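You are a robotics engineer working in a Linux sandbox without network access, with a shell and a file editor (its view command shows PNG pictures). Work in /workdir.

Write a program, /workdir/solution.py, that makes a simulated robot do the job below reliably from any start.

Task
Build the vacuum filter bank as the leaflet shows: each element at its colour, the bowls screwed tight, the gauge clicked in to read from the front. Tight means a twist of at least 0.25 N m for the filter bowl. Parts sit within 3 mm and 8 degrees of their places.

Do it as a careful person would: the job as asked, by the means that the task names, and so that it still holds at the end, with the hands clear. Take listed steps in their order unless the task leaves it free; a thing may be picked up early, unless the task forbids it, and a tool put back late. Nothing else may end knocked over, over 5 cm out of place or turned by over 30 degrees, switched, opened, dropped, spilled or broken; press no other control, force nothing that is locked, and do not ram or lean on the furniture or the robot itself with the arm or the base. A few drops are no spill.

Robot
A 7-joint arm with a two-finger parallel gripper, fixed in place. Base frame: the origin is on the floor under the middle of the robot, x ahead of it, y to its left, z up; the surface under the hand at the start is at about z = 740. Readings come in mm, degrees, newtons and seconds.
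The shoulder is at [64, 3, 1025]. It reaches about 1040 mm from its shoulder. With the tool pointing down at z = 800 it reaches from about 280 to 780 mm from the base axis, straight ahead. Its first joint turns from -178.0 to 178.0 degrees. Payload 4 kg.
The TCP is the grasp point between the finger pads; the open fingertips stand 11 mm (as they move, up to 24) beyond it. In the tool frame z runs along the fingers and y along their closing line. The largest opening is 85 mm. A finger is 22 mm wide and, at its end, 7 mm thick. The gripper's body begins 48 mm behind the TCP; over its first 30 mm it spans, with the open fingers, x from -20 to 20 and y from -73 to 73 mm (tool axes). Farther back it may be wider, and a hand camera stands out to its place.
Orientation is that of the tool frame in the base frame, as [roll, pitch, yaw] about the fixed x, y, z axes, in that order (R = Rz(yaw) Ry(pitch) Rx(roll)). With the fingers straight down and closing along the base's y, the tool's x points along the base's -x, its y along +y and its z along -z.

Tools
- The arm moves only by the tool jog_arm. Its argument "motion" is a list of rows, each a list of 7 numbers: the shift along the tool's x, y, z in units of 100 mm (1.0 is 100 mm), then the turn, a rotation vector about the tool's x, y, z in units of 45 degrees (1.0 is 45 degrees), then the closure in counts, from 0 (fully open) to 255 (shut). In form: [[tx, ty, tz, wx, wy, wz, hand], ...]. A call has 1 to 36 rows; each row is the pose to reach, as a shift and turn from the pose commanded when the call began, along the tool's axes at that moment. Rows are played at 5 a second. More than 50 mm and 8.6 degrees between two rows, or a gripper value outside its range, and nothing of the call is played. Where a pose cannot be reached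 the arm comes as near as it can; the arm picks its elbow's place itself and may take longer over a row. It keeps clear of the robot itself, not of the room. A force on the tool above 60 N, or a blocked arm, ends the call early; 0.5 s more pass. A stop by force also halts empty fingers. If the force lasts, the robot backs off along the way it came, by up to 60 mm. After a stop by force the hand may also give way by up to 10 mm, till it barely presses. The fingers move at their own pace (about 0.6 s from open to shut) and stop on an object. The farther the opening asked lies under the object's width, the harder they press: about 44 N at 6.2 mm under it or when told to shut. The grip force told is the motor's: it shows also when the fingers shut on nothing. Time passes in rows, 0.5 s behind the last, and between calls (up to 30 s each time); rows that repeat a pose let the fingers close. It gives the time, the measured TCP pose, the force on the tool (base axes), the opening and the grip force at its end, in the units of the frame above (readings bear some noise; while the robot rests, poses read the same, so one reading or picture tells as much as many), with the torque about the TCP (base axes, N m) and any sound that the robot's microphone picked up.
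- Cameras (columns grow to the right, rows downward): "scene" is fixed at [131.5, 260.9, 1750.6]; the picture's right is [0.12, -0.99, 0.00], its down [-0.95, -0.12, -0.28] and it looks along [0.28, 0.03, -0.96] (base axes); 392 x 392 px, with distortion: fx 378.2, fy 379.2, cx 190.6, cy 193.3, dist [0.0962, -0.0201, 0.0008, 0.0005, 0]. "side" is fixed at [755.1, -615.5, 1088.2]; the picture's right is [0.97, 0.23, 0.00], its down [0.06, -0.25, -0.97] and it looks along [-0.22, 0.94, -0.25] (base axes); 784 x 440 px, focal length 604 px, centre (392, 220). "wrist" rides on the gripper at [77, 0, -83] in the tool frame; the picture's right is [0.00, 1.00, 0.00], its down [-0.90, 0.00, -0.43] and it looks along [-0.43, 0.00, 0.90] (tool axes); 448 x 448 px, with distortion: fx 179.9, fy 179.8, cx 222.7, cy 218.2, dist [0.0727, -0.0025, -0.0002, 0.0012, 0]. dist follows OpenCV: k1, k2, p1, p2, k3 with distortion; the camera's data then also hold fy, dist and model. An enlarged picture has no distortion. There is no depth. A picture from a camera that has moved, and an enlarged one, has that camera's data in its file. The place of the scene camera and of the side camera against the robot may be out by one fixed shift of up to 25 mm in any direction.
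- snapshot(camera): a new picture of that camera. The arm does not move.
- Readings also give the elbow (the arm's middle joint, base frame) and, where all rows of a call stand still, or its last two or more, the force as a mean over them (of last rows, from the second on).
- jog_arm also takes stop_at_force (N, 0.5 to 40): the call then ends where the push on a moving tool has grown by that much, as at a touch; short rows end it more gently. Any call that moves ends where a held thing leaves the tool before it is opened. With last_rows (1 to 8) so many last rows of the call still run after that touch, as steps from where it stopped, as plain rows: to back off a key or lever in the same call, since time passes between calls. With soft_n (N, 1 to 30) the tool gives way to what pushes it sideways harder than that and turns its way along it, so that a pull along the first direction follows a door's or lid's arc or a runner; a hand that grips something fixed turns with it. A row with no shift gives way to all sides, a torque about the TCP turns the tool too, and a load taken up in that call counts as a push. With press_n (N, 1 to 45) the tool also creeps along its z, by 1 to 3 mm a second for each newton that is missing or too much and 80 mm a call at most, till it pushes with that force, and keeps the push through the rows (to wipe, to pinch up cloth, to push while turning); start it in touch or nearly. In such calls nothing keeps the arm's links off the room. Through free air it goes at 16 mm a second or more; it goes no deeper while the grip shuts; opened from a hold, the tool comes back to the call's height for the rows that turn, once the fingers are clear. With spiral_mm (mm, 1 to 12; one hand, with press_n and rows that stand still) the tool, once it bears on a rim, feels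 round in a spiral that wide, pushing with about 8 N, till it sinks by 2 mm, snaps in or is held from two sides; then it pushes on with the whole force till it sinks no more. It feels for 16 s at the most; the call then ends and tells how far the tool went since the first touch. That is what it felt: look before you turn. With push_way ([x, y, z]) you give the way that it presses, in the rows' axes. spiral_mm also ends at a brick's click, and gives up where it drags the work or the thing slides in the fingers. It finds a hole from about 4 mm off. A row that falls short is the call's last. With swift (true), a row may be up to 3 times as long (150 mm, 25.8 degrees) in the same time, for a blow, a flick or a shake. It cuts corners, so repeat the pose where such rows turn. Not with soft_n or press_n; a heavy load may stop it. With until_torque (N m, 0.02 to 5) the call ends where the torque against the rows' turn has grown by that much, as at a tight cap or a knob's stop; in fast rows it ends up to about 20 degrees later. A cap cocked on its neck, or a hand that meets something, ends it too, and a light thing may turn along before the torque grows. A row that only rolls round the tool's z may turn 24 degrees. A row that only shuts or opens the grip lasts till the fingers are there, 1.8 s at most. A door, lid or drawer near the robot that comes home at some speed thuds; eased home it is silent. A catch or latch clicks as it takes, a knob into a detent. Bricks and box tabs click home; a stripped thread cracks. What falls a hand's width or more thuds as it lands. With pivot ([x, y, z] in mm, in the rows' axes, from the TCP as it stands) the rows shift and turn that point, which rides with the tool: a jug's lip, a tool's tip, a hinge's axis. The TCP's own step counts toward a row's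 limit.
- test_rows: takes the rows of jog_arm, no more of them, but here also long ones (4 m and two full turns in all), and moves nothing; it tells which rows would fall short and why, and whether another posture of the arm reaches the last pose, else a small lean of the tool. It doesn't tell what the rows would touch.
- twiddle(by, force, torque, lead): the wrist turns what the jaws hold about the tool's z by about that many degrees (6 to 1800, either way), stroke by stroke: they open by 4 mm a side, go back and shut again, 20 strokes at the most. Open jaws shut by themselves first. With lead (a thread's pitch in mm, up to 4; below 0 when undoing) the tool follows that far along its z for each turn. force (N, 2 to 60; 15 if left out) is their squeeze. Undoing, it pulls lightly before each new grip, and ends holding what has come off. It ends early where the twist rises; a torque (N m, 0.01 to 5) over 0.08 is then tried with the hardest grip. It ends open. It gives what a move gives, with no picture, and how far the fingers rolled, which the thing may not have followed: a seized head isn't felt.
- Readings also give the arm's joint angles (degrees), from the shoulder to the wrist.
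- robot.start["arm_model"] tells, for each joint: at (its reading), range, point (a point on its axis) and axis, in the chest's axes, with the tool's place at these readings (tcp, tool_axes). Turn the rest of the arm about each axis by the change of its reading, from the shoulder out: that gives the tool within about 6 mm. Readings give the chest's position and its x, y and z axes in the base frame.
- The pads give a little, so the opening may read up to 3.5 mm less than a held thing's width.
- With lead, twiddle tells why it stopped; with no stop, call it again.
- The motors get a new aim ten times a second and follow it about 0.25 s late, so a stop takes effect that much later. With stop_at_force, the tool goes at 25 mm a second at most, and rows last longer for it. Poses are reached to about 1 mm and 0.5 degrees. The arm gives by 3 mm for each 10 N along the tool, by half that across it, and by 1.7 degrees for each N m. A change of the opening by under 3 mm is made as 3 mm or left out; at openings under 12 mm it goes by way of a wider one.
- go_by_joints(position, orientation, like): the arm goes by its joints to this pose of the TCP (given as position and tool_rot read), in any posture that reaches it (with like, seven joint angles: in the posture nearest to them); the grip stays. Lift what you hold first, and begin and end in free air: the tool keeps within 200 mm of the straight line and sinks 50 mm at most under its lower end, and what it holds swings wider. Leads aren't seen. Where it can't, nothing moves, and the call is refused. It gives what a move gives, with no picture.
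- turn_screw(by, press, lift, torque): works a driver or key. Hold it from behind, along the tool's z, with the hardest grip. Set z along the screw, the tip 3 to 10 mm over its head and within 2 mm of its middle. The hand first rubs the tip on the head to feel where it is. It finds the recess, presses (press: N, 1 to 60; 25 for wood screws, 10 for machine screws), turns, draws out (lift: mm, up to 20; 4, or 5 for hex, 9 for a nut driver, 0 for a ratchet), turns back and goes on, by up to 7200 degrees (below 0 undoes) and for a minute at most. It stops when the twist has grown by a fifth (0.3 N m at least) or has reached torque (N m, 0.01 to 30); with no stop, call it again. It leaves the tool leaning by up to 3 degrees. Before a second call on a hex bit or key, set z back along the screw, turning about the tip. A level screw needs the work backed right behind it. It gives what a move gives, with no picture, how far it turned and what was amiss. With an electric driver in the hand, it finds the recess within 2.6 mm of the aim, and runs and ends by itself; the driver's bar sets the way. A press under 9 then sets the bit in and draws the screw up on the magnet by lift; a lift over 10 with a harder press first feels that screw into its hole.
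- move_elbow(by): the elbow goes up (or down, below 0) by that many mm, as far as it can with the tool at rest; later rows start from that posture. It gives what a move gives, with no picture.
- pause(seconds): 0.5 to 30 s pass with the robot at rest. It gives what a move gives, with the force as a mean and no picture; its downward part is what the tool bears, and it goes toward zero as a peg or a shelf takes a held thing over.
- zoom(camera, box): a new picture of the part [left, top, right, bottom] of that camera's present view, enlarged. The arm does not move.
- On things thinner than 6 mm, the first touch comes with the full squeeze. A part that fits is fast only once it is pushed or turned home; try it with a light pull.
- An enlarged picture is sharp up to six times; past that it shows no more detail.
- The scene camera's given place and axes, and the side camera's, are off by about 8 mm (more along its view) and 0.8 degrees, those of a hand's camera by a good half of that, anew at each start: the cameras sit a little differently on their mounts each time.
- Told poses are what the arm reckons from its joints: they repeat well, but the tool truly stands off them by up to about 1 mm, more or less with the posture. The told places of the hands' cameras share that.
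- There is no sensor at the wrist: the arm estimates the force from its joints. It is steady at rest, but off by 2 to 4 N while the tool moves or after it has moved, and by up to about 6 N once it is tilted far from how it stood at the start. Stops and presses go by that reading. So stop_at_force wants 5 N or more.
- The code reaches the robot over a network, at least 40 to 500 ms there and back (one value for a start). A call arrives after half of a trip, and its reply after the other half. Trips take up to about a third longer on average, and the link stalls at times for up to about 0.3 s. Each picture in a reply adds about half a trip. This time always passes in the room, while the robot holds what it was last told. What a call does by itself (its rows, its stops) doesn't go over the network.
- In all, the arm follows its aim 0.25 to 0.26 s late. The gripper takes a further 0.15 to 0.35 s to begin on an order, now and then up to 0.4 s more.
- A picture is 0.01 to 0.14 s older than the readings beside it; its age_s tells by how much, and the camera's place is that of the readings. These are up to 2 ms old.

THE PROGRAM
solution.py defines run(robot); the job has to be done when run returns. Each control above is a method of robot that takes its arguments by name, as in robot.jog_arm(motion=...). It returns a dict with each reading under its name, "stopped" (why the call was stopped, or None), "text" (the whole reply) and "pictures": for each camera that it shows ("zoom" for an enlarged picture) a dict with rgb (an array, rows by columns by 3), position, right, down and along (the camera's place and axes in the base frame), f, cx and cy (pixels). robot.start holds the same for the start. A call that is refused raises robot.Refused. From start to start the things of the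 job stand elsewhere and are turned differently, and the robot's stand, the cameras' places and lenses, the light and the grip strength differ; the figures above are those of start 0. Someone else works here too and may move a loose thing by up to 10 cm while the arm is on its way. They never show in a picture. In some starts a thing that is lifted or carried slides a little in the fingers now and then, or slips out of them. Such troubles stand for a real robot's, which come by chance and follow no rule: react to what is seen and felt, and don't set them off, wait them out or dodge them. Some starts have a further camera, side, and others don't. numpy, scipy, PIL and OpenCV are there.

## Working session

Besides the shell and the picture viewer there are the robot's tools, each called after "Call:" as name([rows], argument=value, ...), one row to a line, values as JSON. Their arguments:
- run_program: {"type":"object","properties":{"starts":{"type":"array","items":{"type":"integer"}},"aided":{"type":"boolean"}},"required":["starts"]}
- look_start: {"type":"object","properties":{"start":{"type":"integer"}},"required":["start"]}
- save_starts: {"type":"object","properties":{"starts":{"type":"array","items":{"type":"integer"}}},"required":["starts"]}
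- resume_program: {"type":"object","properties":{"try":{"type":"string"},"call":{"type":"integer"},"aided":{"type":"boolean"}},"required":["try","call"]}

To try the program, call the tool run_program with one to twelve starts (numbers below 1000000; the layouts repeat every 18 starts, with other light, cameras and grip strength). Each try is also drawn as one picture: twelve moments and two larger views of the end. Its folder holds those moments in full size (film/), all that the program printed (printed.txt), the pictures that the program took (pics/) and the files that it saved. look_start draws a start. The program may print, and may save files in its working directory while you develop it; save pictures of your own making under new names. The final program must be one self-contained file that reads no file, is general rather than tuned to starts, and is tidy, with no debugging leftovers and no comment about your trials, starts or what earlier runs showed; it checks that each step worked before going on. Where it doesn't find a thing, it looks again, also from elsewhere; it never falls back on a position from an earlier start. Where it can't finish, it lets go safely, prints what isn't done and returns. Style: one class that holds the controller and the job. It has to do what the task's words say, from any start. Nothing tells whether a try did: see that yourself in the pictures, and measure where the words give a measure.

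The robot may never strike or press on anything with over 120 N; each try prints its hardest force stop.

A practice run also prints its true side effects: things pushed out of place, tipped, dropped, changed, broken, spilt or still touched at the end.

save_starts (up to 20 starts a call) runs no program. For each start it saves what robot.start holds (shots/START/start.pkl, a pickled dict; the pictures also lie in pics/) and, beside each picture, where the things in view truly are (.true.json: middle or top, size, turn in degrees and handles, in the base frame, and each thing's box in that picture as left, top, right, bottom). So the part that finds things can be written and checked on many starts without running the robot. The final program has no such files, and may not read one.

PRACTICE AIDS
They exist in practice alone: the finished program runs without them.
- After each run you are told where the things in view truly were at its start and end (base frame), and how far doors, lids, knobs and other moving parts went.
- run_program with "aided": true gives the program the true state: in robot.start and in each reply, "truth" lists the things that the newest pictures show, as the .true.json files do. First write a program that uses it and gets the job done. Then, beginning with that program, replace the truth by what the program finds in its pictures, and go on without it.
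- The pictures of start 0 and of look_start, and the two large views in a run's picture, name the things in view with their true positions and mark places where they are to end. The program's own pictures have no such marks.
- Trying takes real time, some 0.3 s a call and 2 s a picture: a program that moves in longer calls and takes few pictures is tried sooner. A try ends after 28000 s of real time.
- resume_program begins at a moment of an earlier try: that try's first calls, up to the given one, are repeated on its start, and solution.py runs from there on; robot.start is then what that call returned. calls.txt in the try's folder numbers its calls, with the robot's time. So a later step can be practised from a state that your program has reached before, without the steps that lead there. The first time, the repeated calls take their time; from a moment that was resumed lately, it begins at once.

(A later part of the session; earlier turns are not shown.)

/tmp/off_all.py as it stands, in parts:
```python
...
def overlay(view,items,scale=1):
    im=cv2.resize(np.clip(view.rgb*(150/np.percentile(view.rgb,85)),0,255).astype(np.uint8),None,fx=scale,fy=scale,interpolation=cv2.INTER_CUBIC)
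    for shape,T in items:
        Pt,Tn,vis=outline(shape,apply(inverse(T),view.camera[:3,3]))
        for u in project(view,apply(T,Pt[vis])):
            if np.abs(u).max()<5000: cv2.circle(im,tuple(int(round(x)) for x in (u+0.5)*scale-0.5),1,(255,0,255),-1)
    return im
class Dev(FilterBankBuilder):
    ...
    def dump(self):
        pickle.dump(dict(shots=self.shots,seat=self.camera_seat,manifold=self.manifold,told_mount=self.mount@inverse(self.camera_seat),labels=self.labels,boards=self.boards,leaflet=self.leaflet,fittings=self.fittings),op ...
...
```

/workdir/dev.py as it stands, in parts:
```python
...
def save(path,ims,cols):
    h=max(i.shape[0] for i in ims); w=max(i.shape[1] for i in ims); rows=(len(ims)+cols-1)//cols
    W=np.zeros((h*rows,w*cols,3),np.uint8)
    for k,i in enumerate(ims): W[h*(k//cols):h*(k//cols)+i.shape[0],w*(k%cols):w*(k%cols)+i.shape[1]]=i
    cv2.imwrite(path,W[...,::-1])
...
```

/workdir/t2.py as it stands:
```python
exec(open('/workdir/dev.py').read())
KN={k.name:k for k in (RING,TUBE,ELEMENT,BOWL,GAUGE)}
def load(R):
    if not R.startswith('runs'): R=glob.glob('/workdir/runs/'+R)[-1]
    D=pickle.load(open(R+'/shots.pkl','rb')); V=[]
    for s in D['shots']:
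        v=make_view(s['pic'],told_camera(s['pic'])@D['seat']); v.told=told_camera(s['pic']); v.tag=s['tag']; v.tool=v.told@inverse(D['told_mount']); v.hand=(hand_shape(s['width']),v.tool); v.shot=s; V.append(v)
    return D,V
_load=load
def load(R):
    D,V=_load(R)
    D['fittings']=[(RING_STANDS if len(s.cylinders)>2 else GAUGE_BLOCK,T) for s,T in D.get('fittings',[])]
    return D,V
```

```bash
cd /workdir
grep -v "confirm\|   q \|track\| hold \|ref moved\|grip " runs/038_start11/printed.txt | cut -c1-150 | sed 's/stopped in row \([0-9]*\): the force.*/F-stop/' | head -120; ls -la --time-style=full-iso runs/038_start11/*.pkl runs/038_start11/pics | awk '{print $7,$9}' | sed -n '1,12p'
```

```text
[   62 #7] seat [-1.5, 0.7, 9.0] [-0.1, -0.2, -0.3] manifold [478.9, -3.6, 740.1] [0.1, 0.0, -89.5]
[   65 #8] jaws -0.13
[   69 #9] leaflet [(array([675., -61.]), -93)]
[  101 #14] examine seal ring [380. 320. 756.] -> ([382.2, 320.1, 759.3], 'tilt', 11.6, [0.63, 0.66], None, False)
[  110 #16] examine seal ring [380. 234. 754.] -> None
[  119 #18] examine seal ring [383. 404. 761.] -> ([382.4, 405.1, 758.8], 'tilt', 11.4, [0.64, 0.66], None, False)
[  129 #20] examine core tube [483. 352. 765.] -> ([482.8, 351.6, 773.0], 'tilt', 0.0, [0.7, 0.73], None, False)
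[  138 #22] examine core tube [289. 297. 764.] -> ([289.6, 297.4, 765.0], 'tilt', 0.0, [0.71, 0.71], None, False)
[  146 #24] examine core tube [483. 258. 765.] -> ([482.9, 259.7, 773.0], 'tilt', 0.0, [0.72, 0.72], None, False)
[  157 #26] examine filter element [532. 319. 766.] -> ([527.6, 320.4, 769.0], 'tilt', 0.0, [0.71, 0.79], 2, False)
[  165 #28] examine filter element [536. 260. 767.] -> ([532.7, 265.6, 769.0], 'tilt', 0.0, [0.74, 0.78], 0, False)
[  173 #30] examine filter element [539. 379. 766.] -> ([535.7, 374.4, 769.0], 'tilt', 0.0, [0.74, 0.78], 1, False)
[  188 #32] examine filter bowl [ 494. -299.  787.] -> ([495.1, -298.8, 782.2], 'tilt', 0.0, [0.56, 0.61], None, False)
[  198 #34] examine filter bowl [ 495. -383.  783.] -> ([496.3, -383.7, 782.2], 'tilt', 0.0, [0.56, 0.64], None, False)
[  207 #36] examine filter bowl [ 493. -217.  780.] -> ([493.8, -213.6, 782.2], 'tilt', 0.0, [0.62, 0.52], None, False)
[  225 #38] examine vacuum gauge [385. 238. 757.] -> None
[  236 #40] examine vacuum gauge [ 388. -300.  764.] -> ([390.3, -300.2, 768.8], 'tilt', 0.0, [0.85, 0.77], None, -88.5)
[  262 #45] examine seal ring [375. 241. 749.] -> ([381.6, 236.1, 758.7], 'tilt', 14.6, [0.65, 0.6], None, False)
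[  262 #45] survey: boards [(False, array([ 440., -299.])), (False, array([446., 400.]))] lacking [0, 0, 0, 0, 0]
[  262 #45] checkpoint 94 seal ring
[  262 #45] == install seal ring 0
[  309 #50] measure seal ring 0 True 0.87 [0.2, -0.1, -0.2] [0.2, -0.3, 0.0]
[  309 #50] == install seal ring 1
[  352 #54]    ! [478.4, 21.1, 796.8] F [-1.2, 0.5, 2.4] w 43.8 F-stop
[  354 #55] measure seal ring 1 True 0.74 [0.1, -0.2, -1.4] [1.0, 0.6, 0.0]
[  354 #55] == install seal ring 2
trouble: the jaws did not shut on the seal ring
[  377 #56] !! failed install call 143
[  377 #56] == install seal ring 2
[  389 #58]    ! [304.5, 211.2, 893.7] F [-0.5, 2.2, 0.8] w 16.1 out of reach, approached as far as the arm can: row 8 (row 8: joint 1 at its end (1 i
trouble: a move ended early (out of reach)
[  399 #58] !! failed install call 150
[  399 #58] == install seal ring 2
[  412 #61] examine seal ring [384. 234. 753.] -> ([382.7, 232.3, 758.8], 'tilt', 12.1, [0.62, 0.66], None, False)
[  412 #61] survey: boards [(False, array([ 440., -299.])), (False, array([446., 400.]))] lacking [0, 0, 0, 0, 0]
[  455 #65]    ! [479.0, -56.1, 796.8] F [-0.3, 0.6, 1.4] w 43.0 F-stop
[  456 #66] measure seal ring 2 True 0.79 [0.1, -0.2, -1.1] [0.7, -0.7, 0.0]
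[  456 #66] checkpoint 176 core tube
[  456 #66] == install core tube 0
[  492 #70] lower core tube calls 3 at [-0.3, -0.7, 1.2]
[  496 #71] measure core tube 0 True 0.6 [0.0, 0.1, 0.2] [-0.3, 0.7, -0.0]
[  496 #71] == install core tube 1
[  534 #75] lower core tube calls 3 at [0.2, -0.5, 1.2]
[  538 #76] measure core tube 1 True 0.71 [0.1, 0.1, -0.5] [0.3, 0.7, -0.0]
[  538 #76] == install core tube 2
[  572 #80] lower core tube calls 3 at [-0.3, -0.1, 0.2]
[  577 #81] measure core tube 2 True 0.76 [0.2, -0.1, 0.1] [0.4, -0.2, 0.0]
[  577 #81] checkpoint 229 filter element
[  577 #81] == install filter element 0
[  601 #84] measure core tube 0 True 0.69 [-0.0, 0.2, 0.1] [-0.4, 0.9, -0.0]
[  609 #84]    ! [478.2, 96.3, 879.6] F [-2.4, 1.0, 1.8] w 32.9 F-stop
[  617 #84]    ! [478.9, 96.6, 829.3] F [-0.8, 1.5, 1.6] w 32.9 F-stop
[  617 #84] lower filter element calls 5 at [0.3, -1.1, 0.7]
[  622 #85] measure filter element 0 True 0.74 [0.1, 0.3, 0.2] [-1.2, 1.7, -0.0]
[  622 #85] == install filter element 1
[  649 #88] measure core tube 1 True 0.75 [0.2, 0.1, -0.5] [0.4, 0.5, -0.0]
[  662 #88] lower filter element calls 3 at [-0.6, -0.3, 0.6]
[  667 #89] measure filter element 1 True 0.79 [0.1, -0.1, -0.1] [0.7, 0.8, -0.0]
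[  667 #89] == install filter element 2
[  693 #92] measure core tube 2 True 0.75 [0.3, -0.1, 0.4] [0.5, 0.1, 0.0]
[  706 #92] lower filter element calls 3 at [-0.1, 0.3, 0.6]
[  710 #93] measure filter element 2 True 0.77 [-0.0, -0.2, 0.4] [0.2, -0.6, 0.0]
[  710 #93] checkpoint 279 filter bowl
[  710 #93] == install filter bowl 0
[  744 #96]    ! [477.9, 97.3, 840.5] F [-1.4, 1.2, 0.8] w 48.6 F-stop
[  744 #96] lower filter bowl calls 3 at [-0.3, -0.2, -4.9]
[  809 #96]    ! [477.8, 98.3, 837.6] F [-1.3, 1.9, 0.6] w 72.8 fingers rolled: 820.0 | strokes: 6
[  850 #96]    ! [469.9, 99.0, 837.7] F [-1.2, 1.2, 0.8] w 72.8 fingers rolled: 245.0 | strokes: 4 | stopped: the twist at the wrist rose to the torqu
[  862 #96]    ! [468.0, 98.8, 838.2] F [-0.4, 0.9, 0.0] w 71.8 fingers rolled: 0.0 | strokes: 2 | stopped: the twist at the wrist rose to the torque 
trouble: the manifold is not where it was
[  868 #97] !! failed install call 297
[  868 #97] == install filter bowl 1
[  944 #104]    ! [471.6, 22.3, 841.0] F [-1.1, 1.2, 0.6] w 49.3 F-stop
[  944 #104] lower filter bowl calls 3 at [-0.5, 0.1, -4.5]
[ 1010 #104]    ! [471.6, 22.7, 836.6] F [-0.9, 1.3, 0.5] w 72.8 fingers rolled: 810.0 | strokes: 6
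[ 1051 #104]    ! [471.2, 22.6, 835.7] F [-0.5, 0.2, 0.2] w 72.1 fingers rolled: 270.0 | strokes: 4 | stopped: the twist at the wrist rose to the torq
[ 1064 #104]    ! [470.5, 23.0, 835.6] F [-0.2, 0.3, -0.8] w 73.1 fingers rolled: 0.0 | strokes: 2 | stopped: the twist at the wrist rose to the torqu
[ 1069 #105] measure filter bowl 1 True 0.52 [0.1, 0.1, -0.2] [1.0, -0.0, -0.0]
[ 1069 #105] == install filter bowl 2
[ 1101 #108]    ! [471.2, -54.1, 840.7] F [0.0, 1.5, 0.9] w 49.3 F-stop
[ 1101 #108] lower filter bowl calls 3 at [-0.4, -0.3, -5.1]
[ 1169 #108]    ! [470.7, -54.4, 836.1] F [-1.0, 1.4, -0.3] w 73.1 fingers rolled: 1030.0 | strokes: 6
[ 1194 #108]    ! [469.1, -54.9, 836.6] F [-2.0, 1.2, 0.3] w 72.4 fingers rolled: 53.0 | strokes: 3 | stopped: the twist at the wrist rose to the torq
[ 1206 #108]    ! [467.3, -55.6, 837.0] F [-1.3, 1.5, -0.2] w 71.8 fingers rolled: 1.0 | strokes: 2 | stopped: the twist at the wrist rose to the torq
[ 1211 #109] measure filter bowl 2 False 0.37 [-0.1, 0.0, 0.4] [-0.5, -0.3, 0.0]
trouble: the filter bowl is not home
[ 1211 #109] !! failed install call 341
[ 1211 #109] == install filter bowl 2
[ 1238 #114] examine filter bowl [385. 319. 780.] -> None
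[ 1241 #115] examine filter bowl [383. 235. 774.] -> None
[ 1248 #117] examine filter bowl [382. 407. 777.] -> None
[ 1269 #121] examine filter bowl [385. 406. 781.] -> None
[ 1273 #122] examine filter bowl [376. 240. 773.] -> None
[ 1276 #123] examine filter bowl [380. 322. 779.] -> None
[ 1311 #128] examine filter bowl [216. 439. 763.] -> None
[ 1315 #129] examine filter bowl [385. 236. 774.] -> None
[ 1318 #130] examine filter bowl [384. 320. 778.] -> None
[ 1332 #133] survey: boards [(False, array([ 440., -299.])), (False, array([446., 400.]))] lacking [0, 0, 0, 1, 0]
[ 1370 #138] examine filter bowl [383. 322. 776.] -> None
[ 1373 #139] examine filter bowl [381. 236. 773.] -> None
[ 1376 #140] examine filter bowl [381. 408. 778.] -> None
[ 1385 #142] examine filter bowl [ 464. -120.  795.] -> None
[ 1392 #143] examine filter bowl [462. 118. 796.] -> None
[ 1411 #145] examine vacuum gauge [386. 322. 768.] -> None
[ 1422 #147] examine vacuum gauge [385. 399. 767.] -> None
[ 1432 #149] examine vacuum gauge [382. 239. 758.] -> None
[ 1444 #151] examine vacuum gauge [ 388. -301.  764.] -> ([390.3, -300.4, 769.0], 'tilt', 0.0, [0.83, 0.78], None, -89.0)
[ 1470 #155] examine filter bowl [383. 407. 776.] -> None
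[ 1473 #156] examine filter bowl [376. 239. 774.] -> None
[ 1476 #157] examine filter bowl [384. 321. 779.] -> None
[ 1511 #162] examine filter bowl [386. 236. 774.] -> None
[ 1515 #163] examine filter bowl [215. 455. 767.] -> None
[ 1518 #164] examine filter bowl [216. 386. 766.] -> None
[ 1525 #166] examine filter bowl [384. 323. 778.] -> None
[ 1543 #169] survey: boards [(False, array([ 440., -299.])), (False, array([446., 400.]))] lacking [0, 0, 0, 1, 0]
trouble: no filter bowl is to be seen
[ 1543 #169] !! failed install call 461
[ 1543 #169] == install filter bowl 2
[ 1576 #174] examine filter bowl [383. 234. 774.] -> None
[ 1579 #175] examine filter bowl [384. 319. 779.] -> None
05:02:00.608784297 runs/038_start11/ck_176.pkl
05:05:10.360775775 runs/038_start11/ck_229.pkl
05:08:27.112766939 runs/038_start11/ck_279.pkl
04:57:43.908795825 runs/038_start11/ck_94.pkl
06:04:30.836615878 runs/038_start11/shots.pkl
 
 
 
06:04:19.549198478 .
06:06:05.608611622 ..
00:00:00.000000000 000_scene.json
00:00:00.000000000 000_scene.png
```

```bash
cd /workdir; python3 - <<'E'
import pickle
D=pickle.load(open('runs/038_start11/shots.pkl','rb')); D['shots']=D['shots'][:135]; pickle.dump(D,open('runs/038_start11/shots.pkl','wb'))
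E
cat > /tmp/a.py <<'E'
exec(open('/workdir/t2.py').read())
D,V=load('038_start11'); ims=[]
for n in (10,13,14,17,55,109):
    v=V[n]; s=V[min(n+2,46) if n<46 else n].shot
    items=[(KN[k].shape,T) for k,T,_ in s['parts']] if n>12 else D['boards']
    ims.append(overlay(v,items,1))
save('/workdir/v/a.png',ims,3)
E
python3 /tmp/a.py
```

```text
(no output)
```

```bash
cd /workdir; wc -l src/*.py devlog.py devrun.py; cat src/10_geom.py src/20_cam.py src/30_edges.py
```

```text
   57 src/10_geom.py
   54 src/20_cam.py
  259 src/30_edges.py
   41 src/40_models.py
   64 src/45_parts.py
  177 src/50_find.py
  158 src/60_arm.py
   65 src/65_grip.py
  177 src/70_job.py
  155 src/75_scene.py
  174 src/80_handle.py
  183 src/85_fit.py
  134 src/90_run.py
   88 devlog.py
   41 devrun.py
 1827 total
import collections
import functools
import itertools
import math
from types import SimpleNamespace as Record

import cv2
import numpy as np
from scipy.spatial.transform import Rotation

UP = np.array([0.0, 0.0, 1.0])


# ---------------------------------------------------------------- poses (4 x 4, mm)

def unit(v):
    return v / np.maximum(np.linalg.norm(v, axis=-1, keepdims=True), 1e-12)


def pose(rotation=np.eye(3), position=(0.0, 0.0, 0.0)):
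    T = np.eye(4)
    T[:3, :3], T[:3, 3] = rotation, position
    return T


def inverse(T):
    return pose(T[:3, :3].T, -T[:3, :3].T @ T[:3, 3])


def apply(T, points):
    return np.asarray(points, float) @ T[:3, :3].T + T[:3, 3]


def shift(x=0.0, y=0.0, z=0.0):
    return pose(position=(x, y, z))


def turn(x=0.0, y=0.0, z=0.0):
    """Rotation by a rotation vector in degrees."""
    return pose(cv2.Rodrigues(np.radians([x, y, z]).astype(float))[0])


def twist_of(T):
    """Shift (mm) and rotation vector (degrees) of a pose."""
    return T[:3, 3].copy(), Rotation.from_matrix(T[:3, :3]).as_rotvec(degrees=True)


def angle_between(a, b):
    return math.degrees(math.acos(np.clip(unit(a) @ unit(b), -1.0, 1.0)))


def heading(v):
    return math.degrees(math.atan2(v[1], v[0]))


def wrap(degrees):
    return (degrees + 180.0) % 360.0 - 180.0


# ---------------------------------------------------------------- cameras

def told_camera(picture):
    """Pose of a picture's camera as told: x right, y down, z along the view."""
    u, _, vt = np.linalg.svd(np.array([picture["right"], picture["down"], picture["along"]], float).T)
    return pose(u @ vt, picture["position"])


def make_view(picture, camera):
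    """A picture, freed of distortion, with its lens data, its camera's pose and its colour gradients."""
    rgb = np.asarray(picture["rgb"], np.float32)
    focal = np.array([picture["f"], picture.get("fy", picture["f"])], float)
    centre = np.array([picture["cx"], picture["cy"]], float) - 0.5
    shown = np.ones(rgb.shape[:2], np.float32)
    if "dist" in picture:
        lens = np.array([[focal[0], 0, centre[0]], [0, focal[1], centre[1]], [0, 0, 1]])
        maps = cv2.initUndistortRectifyMap(lens, np.array(picture["dist"], float), None, lens,
                                           rgb.shape[1::-1], cv2.CV_32FC1)
        rgb = cv2.remap(rgb, *maps, cv2.INTER_LINEAR, borderMode=cv2.BORDER_REPLICATE)
        shown = cv2.remap(shown, *maps, cv2.INTER_NEAREST)
    tone = cv2.GaussianBlur(np.sqrt(rgb + 4.0), (0, 0), 0.8)
    gx, gy = (cv2.Scharr(tone, cv2.CV_32F, dx, 1 - dx, scale=1 / 32) for dx in (1, 0))
    grain = float(np.percentile(np.sqrt((gx ** 2 + gy ** 2).sum(2)), 35))
    return Record(rgb=rgb, open=shown, gx=gx, gy=gy, faint=max(0.06, 2.2 * grain), camera=camera,
                  size=np.array(rgb.shape[1::-1]), focal=focal, centre=centre)


def project(view, points, camera=None):
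    """Pixels of base-frame points; points behind the camera land far outside."""
    camera = view.camera if camera is None else camera
    v = (np.asarray(points, float) - camera[:3, 3]) @ camera[:3, :3]
    return view.centre + view.focal * v[..., :2] / np.maximum(v[..., 2:], 1e-3)


def on_level(view, pixels, z):
    """Where the rays of pixels meet the level plane at height z."""
    flat = (np.asarray(pixels, float) - view.centre) / view.focal
    rays = np.concatenate([flat, np.ones_like(flat[..., :1])], -1) @ view.camera[:3, :3].T
    return view.camera[:3, 3] + rays * (z - view.camera[2, 3]) / np.minimum(rays[..., 2:], -0.02)


def inside(view, pixels, margin=2.0):
    return np.all((pixels >= margin) & (pixels <= view.size - 1 - margin), axis=-1)


def sample(image, pixels):
    """Bilinear samples of an image at an array of pixels."""
    flat = np.clip(pixels, -1e4, 1e4).reshape(1, -1, 2).astype(np.float32)
    parts = [cv2.remap(image, flat[:, k:k + 30000], None, cv2.INTER_LINEAR, borderMode=cv2.BORDER_REPLICATE)[0]
             for k in range(0, flat.shape[1], 30000)]
    values = np.concatenate(parts) if parts else np.zeros((0,) + image.shape[2:], image.dtype)
    return values.reshape(pixels.shape[:-1] + image.shape[2:])


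# ---------------------------------------------------------------- shapes and their edges

def circle_points(x, y, radius, z, count):
    a = np.linspace(0, 2 * np.pi, count, endpoint=False) + 0.03
    return np.stack([x + radius * np.cos(a), y + radius * np.sin(a), np.full_like(a, z)], 1)


def rectangle(x0, x1, y0, y1, z):
    corners = [(x0, y0, z), (x1, y0, z), (x1, y1, z), (x0, y1, z)]
    return list(zip(corners, corners[1:] + corners[:1]))


def make_shape(cylinders=(), circles=(), boxes=(), lines=(), glass=(), dome=None):
    """A rigid shape, by what shows in pictures.

    cylinders and glass (which hides nothing): (x, y, radius, bottom, top), upright.
    circles: (x, y, radius, z).  boxes: (low corner, high corner).  lines: (from, to).
    dome: a rounded shoulder round the z axis (radius, z and size of the rounding).
    """
    points, tangents = [np.zeros((0, 3))], [np.zeros((0, 3))]
    for x, y, r, z in circles:
        points.append(circle_points(x, y, r, z, 24 if r < 7.3 else 36 if r < 14 else 56))
        tangents.append(np.cross(UP, points[-1] - (x, y, z)) / r)
    for start, end in lines:
        start, end = np.array(start, float), np.array(end, float)
        length = np.linalg.norm(end - start)
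        f = np.linspace(0.08, 0.92, 6 if length < 32 else 14 if length < 130 else 30)[:, None]
        points.append(start + f * (end - start))
        tangents.append(np.tile(unit(end - start), (len(f), 1)))
    cylinders, glass = (np.array(c, float).reshape(-1, 5) for c in (cylinders, glass))
    boxes = np.array(boxes, float).reshape(-1, 2, 3)
    corners = np.concatenate([boxes.reshape(-1, 3)] + [[(x - r, y - r, bottom), (x + r, y + r, top)]
                                                       for x, y, r, bottom, top in (*cylinders, *glass)])
    return Record(points=np.concatenate(points), tangents=np.concatenate(tangents), cylinders=cylinders, glass=glass,
                  boxes=boxes, dome=dome, bounds=np.array([corners.min(0), corners.max(0)]))


def hidden_by(shape, points, eye, grow=-0.3):
    """Which points have the shape between them and the eye (all in the shape's frame)."""
    ray = eye - points
    ray = np.where(np.abs(ray) < 1e-9, 1e-9, ray)
    hidden = np.zeros(len(points), bool)
    for x, y, r, bottom, top in shape.cylinders:
        a, b = (bottom - grow - points[:, 2]) / ray[:, 2], (top + grow - points[:, 2]) / ray[:, 2]
        enter, leave = np.maximum(np.minimum(a, b), 0.0), np.minimum(np.maximum(a, b), 1.0)
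        flat = points[:, :2] - (x, y)
        nearest = -(flat * ray[:, :2]).sum(1) / (ray[:, :2] ** 2).sum(1)
        at = np.minimum(np.maximum(nearest, enter), leave)
        hidden |= (enter < leave) & (((flat + at[:, None] * ray[:, :2]) ** 2).sum(1) < (r + grow) ** 2)
    for low, high in shape.boxes:
        a, b = (low - grow - points) / ray, (high + grow - points) / ray
        hidden |= np.maximum(np.minimum(a, b).max(1), 0.0) < np.minimum(np.maximum(a, b).min(1), 1.0)
    return hidden


def outline(shape, eye):
    """The shape's edge points and tangents, with its silhouettes, and which of them the eye sees."""
    points, tangents = [shape.points], [shape.tangents]
    for x, y, r, bottom, top in np.concatenate([shape.cylinders, shape.glass]):
        if top - bottom < 8.5:
            continue
        to_eye = eye[:2] - (x, y)
        distance = np.linalg.norm(to_eye)
        z = np.linspace(bottom + 1.5, top - 1.5, 5 if top - bottom < 25 else 14)
        for side in (-1, 1):
            a = math.atan2(to_eye[1], to_eye[0]) + side * math.acos(min(1.0, r / max(distance, 1e-6)))
            reach = r if distance > r + 0.1 * abs(eye[2]) else 0.0
            points.append(np.stack([np.full_like(z, x + reach * math.cos(a)),
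                                    np.full_like(z, y + reach * math.sin(a)), z], 1))
            tangents.append(np.tile(UP if reach else 0 * UP, (len(z), 1)))
    if shape.dome:
        r, z, size = shape.dome
        out = circle_points(0, 0, 1, 0, 56)
        to_eye = eye - (r + size / 2) * out - (z + size / 2) * UP
        slope = np.arctan(-(to_eye * out).sum(1) / np.where(to_eye[:, 2] == 0, 1e-9, to_eye[:, 2]))[:, None]
        points.append((r + size * np.cos(slope)) * out + (z + size * np.sin(slope)) * UP)
        tangents.append(np.cross(UP, out) * (slope > 0))
    points, tangents = np.concatenate(points), np.concatenate(tangents)
    return points, tangents, tangents.any(1) & ~hidden_by(shape, points, eye)


def unhidden(view, points, blockers):
    """Which base-frame points lie in the picture with none of the blockers (shape, pose) before them."""
    pixels = project(view, points)
    seen = inside(view, pixels) & (sample(view.open, pixels) > 0.5)
    for shape, T in blockers:
        back = inverse(T)
        seen[seen] = ~hidden_by(shape, apply(back, points[seen]), apply(back, view.camera[:3, 3]), grow=0.3)
    return seen


def visible_edges(shape, T, view, blockers=()):
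    """Base-frame points and tangents of a placed shape's edges that show in a view, and their share."""
    points, tangents, seen = outline(shape, apply(inverse(T), view.camera[:3, 3]))
    points, tangents = apply(T, points[seen]), tangents[seen] @ T[:3, :3].T
    seen = unhidden(view, points, blockers)
    return points[seen], tangents[seen], seen.mean() if len(seen) else 0.0


def pixels_per_mm(view, points):
    return view.focal[0] / np.linalg.norm(points - view.camera[:3, 3], axis=-1)


def edge_normals(view, points, tangents):
    """Pixels of base-frame edge points and the edges' normals in the picture."""
    pixels = project(view, points)
    along = unit(project(view, points + 0.2 * tangents) - pixels)
    return pixels, np.stack([-along[:, 1], along[:, 0]], 1)


def nearest_edges(view, pixels, normals, reach):
    """Search along each normal, up to reach pixels, for an edge that runs the same way.

    Gives the offsets of the edges found and a weight for each, from 0 to 1.
    """
    steps = np.arange(-math.ceil(reach) - 1, math.ceil(reach) + 1.1, 0.5)
    along = np.stack([normals[:, 1], -normals[:, 0]], 1)
    grid = (pixels[:, None, None] + steps[None, :, None, None] * normals[:, None, None]
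            + np.array([-1.5, 0.0, 1.5])[None, None, :, None] * along[:, None, None])
    gx, gy = sample(view.gx, grid).mean(2), sample(view.gy, grid).mean(2)
    across = np.linalg.norm(gx * normals[:, None, :1] + gy * normals[:, None, 1:], axis=2)
    askew = np.linalg.norm(gx * along[:, None, :1] + gy * along[:, None, 1:], axis=2)
    left, mid, right = across[:, :-2], across[:, 1:-1], across[:, 2:]
    quality = mid ** 2 / (mid ** 2 + 8 * askew[:, 1:-1] ** 2 + view.faint ** 2)
    merit = np.where((mid >= left) & (mid > right), quality * mid ** 0.3, 0.0)
    merit *= np.exp(-0.5 * (steps[1:-1] / (0.7 * reach)) ** 2)
    at = np.arange(len(pixels)), merit.argmax(1)
    bend = np.minimum(left[at] - 2 * mid[at] + right[at], -1e-6)
    offsets = steps[1:-1][at[1]] + 0.25 * np.clip((left[at] - right[at]) / bend, -1, 1)
    return offsets, np.where(merit[at] > 0, quality[at], 0.0)


def match_edges(shape, T, view, blockers, reach):
    """Pair a placed shape's edge points with edges of the picture up to reach mm away."""
    points, tangents, share = visible_edges(shape, T, view, blockers)
    if len(points) < 4:
        return None
    pixels, normals = edge_normals(view, points, tangents)
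    scale = pixels_per_mm(view, points)
    offsets, weights = nearest_edges(view, pixels, normals, float(np.clip(reach * scale.mean(), 2.0, 40.0)))
    return Record(view=view, points=points, normals=normals, found=pixels + offsets[:, None] * normals,
                  offsets=offsets, weights=weights, scale=scale, share=share)


def misfit(match, points, camera=None):
    """Distances (mm) of points from the picture's edges that they were paired with."""
    return ((project(match.view, points, camera) - match.found) * match.normals).sum(1) / match.scale


def robust_step(residuals, weights, spread, offset, width):
    """One robust Gauss-Newton step for residuals(step), with a prior of that spread on offset + step."""
    r = residuals(np.zeros(len(spread)))
    J = np.stack([(residuals(step) - r) / 0.01 for step in 0.01 * np.eye(len(spread))], 1)
    prior, step = 1.0 / np.square(spread), np.zeros(len(spread))
    for soft in (2.0 * width, width, width):
        w = weights / (1 + ((r + J @ step) / soft) ** 2) / max(0.6, width) ** 2
        step = -np.linalg.solve(J.T @ (J * w[:, None]) + np.diag(prior), J.T @ (w * r) + prior * offset)
    return step


def fit(shape, T, views, spread, reaches, blockers=lambda view: (), pivot=(0.0, 0.0, 0.0)):
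    """Move a pose till the shape's edges lie on those of the views.

    spread: how far it may be off, as x, y, z (mm) and turns about these axes (degrees) through pivot.
    """
    middle = apply(T, pivot)

    def mover(v):
        return shift(*(middle + v[:3])) @ turn(*v[3:]) @ shift(*-middle)

    state = np.zeros(6)
    for reach in reaches:
        matches = [match_edges(shape, mover(state) @ T, view, blockers(view), reach) for view in views]
        matches = [match for match in matches if match]
        if not matches:
            break
        undo = inverse(mover(state))

        def residuals(step):
            change = mover(state + step) @ undo
            return np.concatenate([misfit(match, apply(change, match.points)) for match in matches])

        width = max(0.3 * reach, 0.4 / matches[0].scale.mean())
        state = state + robust_step(residuals, np.concatenate([m.weights for m in matches]), spread, state, width)
    return mover(state) @ T


def edge_support(shape, T, view, blockers=(), tolerance=0.6):
    """How well the picture bears out a placed shape's edges, from 0 to 1.

    Edges of every direction have to be there, and a good share of the shape has to be in view.
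    """
    match = match_edges(shape, T, view, blockers, 1.5 * tolerance)
    if match is None:
        return 0.0
    borne = match.weights * np.exp(-0.5 * (match.offsets / np.maximum(tolerance * match.scale, 1.1)) ** 2)
    by_direction = np.linalg.solve(match.normals.T @ match.normals + np.eye(2), (match.normals.T * borne) @ match.normals)
    return float((borne.mean() + np.linalg.eigvals(by_direction).real.min()) / 2 * min(1.0, match.share / 0.6))


def blanked(view, things):
    """A copy of a view in which placed shapes show no edges."""
    free = view.open.copy()
    for shape, T in things:
        pieces = [np.array(list(itertools.product(*box.T))) for box in shape.boxes]
        pieces += [np.concatenate([circle_points(x, y, r, z, 16) for z in (bottom, top)])
                   for x, y, r, bottom, top in (*shape.cylinders, *shape.glass)]
        for points in (apply(T, piece) for piece in pieces):
            hull = cv2.convexHull(np.clip(project(view, points), -4000, 4000).round().astype(np.int32))
            cv2.fillConvexPoly(free, hull, 0.0)
            cv2.polylines(free, [hull], True, 0.0, int(min(3 + 2 * pixels_per_mm(view, points[0]), 15)))
    return Record(**{**vars(view), "open": free, "gx": view.gx * free[..., None], "gy": view.gy * free[..., None]})


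def direction_map(view, blur):
    """Per pixel, the direction of the edge there as a unit vector of the doubled angle; nil where flat."""
    xx, yy, xy = ((a * b).sum(2) for a, b in ((view.gx, view.gx), (view.gy, view.gy), (view.gx, view.gy)))
    field = np.dstack([xx - yy, 2 * xy]) / (xx + yy + (1.5 * view.faint) ** 2)[..., None]
    field = cv2.GaussianBlur(field, (0, 0), blur)
    return np.pad((field[..., 0] + 1j * field[..., 1]).astype(np.complex64), 1)


def search(shape, attitudes, places, view, field, count, apart):
    """Try the shape in each attitude (a pose) at each place; gives the best poses that are apart."""
    if not len(places):
        return []
    eye, axes = view.camera[:3, 3], view.camera[:3, :3]
    cell = 0.22 * np.linalg.norm(places.mean(0) - eye)
    cells = np.unique(np.floor((places[:, :2] - places[:, :2].min(0)) / cell), axis=0, return_inverse=True)[1].ravel()
    scores = np.zeros((len(attitudes), len(places)), np.float32)
    for members in (np.flatnonzero(cells == k) for k in range(cells.max() + 1)):
        middle = places[members].mean(0)
        moves = ((places[members] - middle) @ axes).astype(np.float32)[:, None]
        for k, attitude in enumerate(attitudes):
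            T = shift(*middle) @ attitude
            points, tangents, seen = outline(shape, apply(inverse(T), eye))
            chosen = np.flatnonzero(seen)[::1 + seen.sum() // 100]
            points = apply(T, points[chosen])
            normals = edge_normals(view, points, tangents[chosen] @ T[:3, :3].T)[1]
            v = ((points - eye) @ axes).astype(np.float32) + moves
            depth = np.maximum(v[..., 2], 1.0)
            column, row = (np.clip(v[..., i] / depth * float(view.focal[i]) + float(view.centre[i] + 1.5),
                                   0, int(view.size[i]) + 1).astype(np.int32) for i in (0, 1))
            wanted = ((normals[:, 0] - 1j * normals[:, 1]) ** 2).astype(np.complex64)
            main = (wanted * wanted.sum().conjugate()).real > 0
            halves = np.stack([wanted * half / max(half.sum(), 8) for half in (main, ~main)], 1).astype(np.complex64)
            borne = (field.take(row * field.shape[1] + column) @ halves).real
            scores[k, members] = borne.mean(1) + borne.min(1)
    found, turns = [], np.array([a[:3, :3] for a in attitudes])
    for _ in range(count):
        k, at = np.unravel_index(scores.argmax(), scores.shape)
        if scores[k, at] <= 0:
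            break
        found.append((float(scores[k, at]), shift(*places[at]) @ attitudes[k]))
        alike = np.einsum("nij,ij->n", turns, turns[k]) > 1 + 2 * math.cos(math.radians(35))
        scores[np.ix_(alike, np.linalg.norm(places - places[at], axis=1) < apart)] = 0
    return found
```

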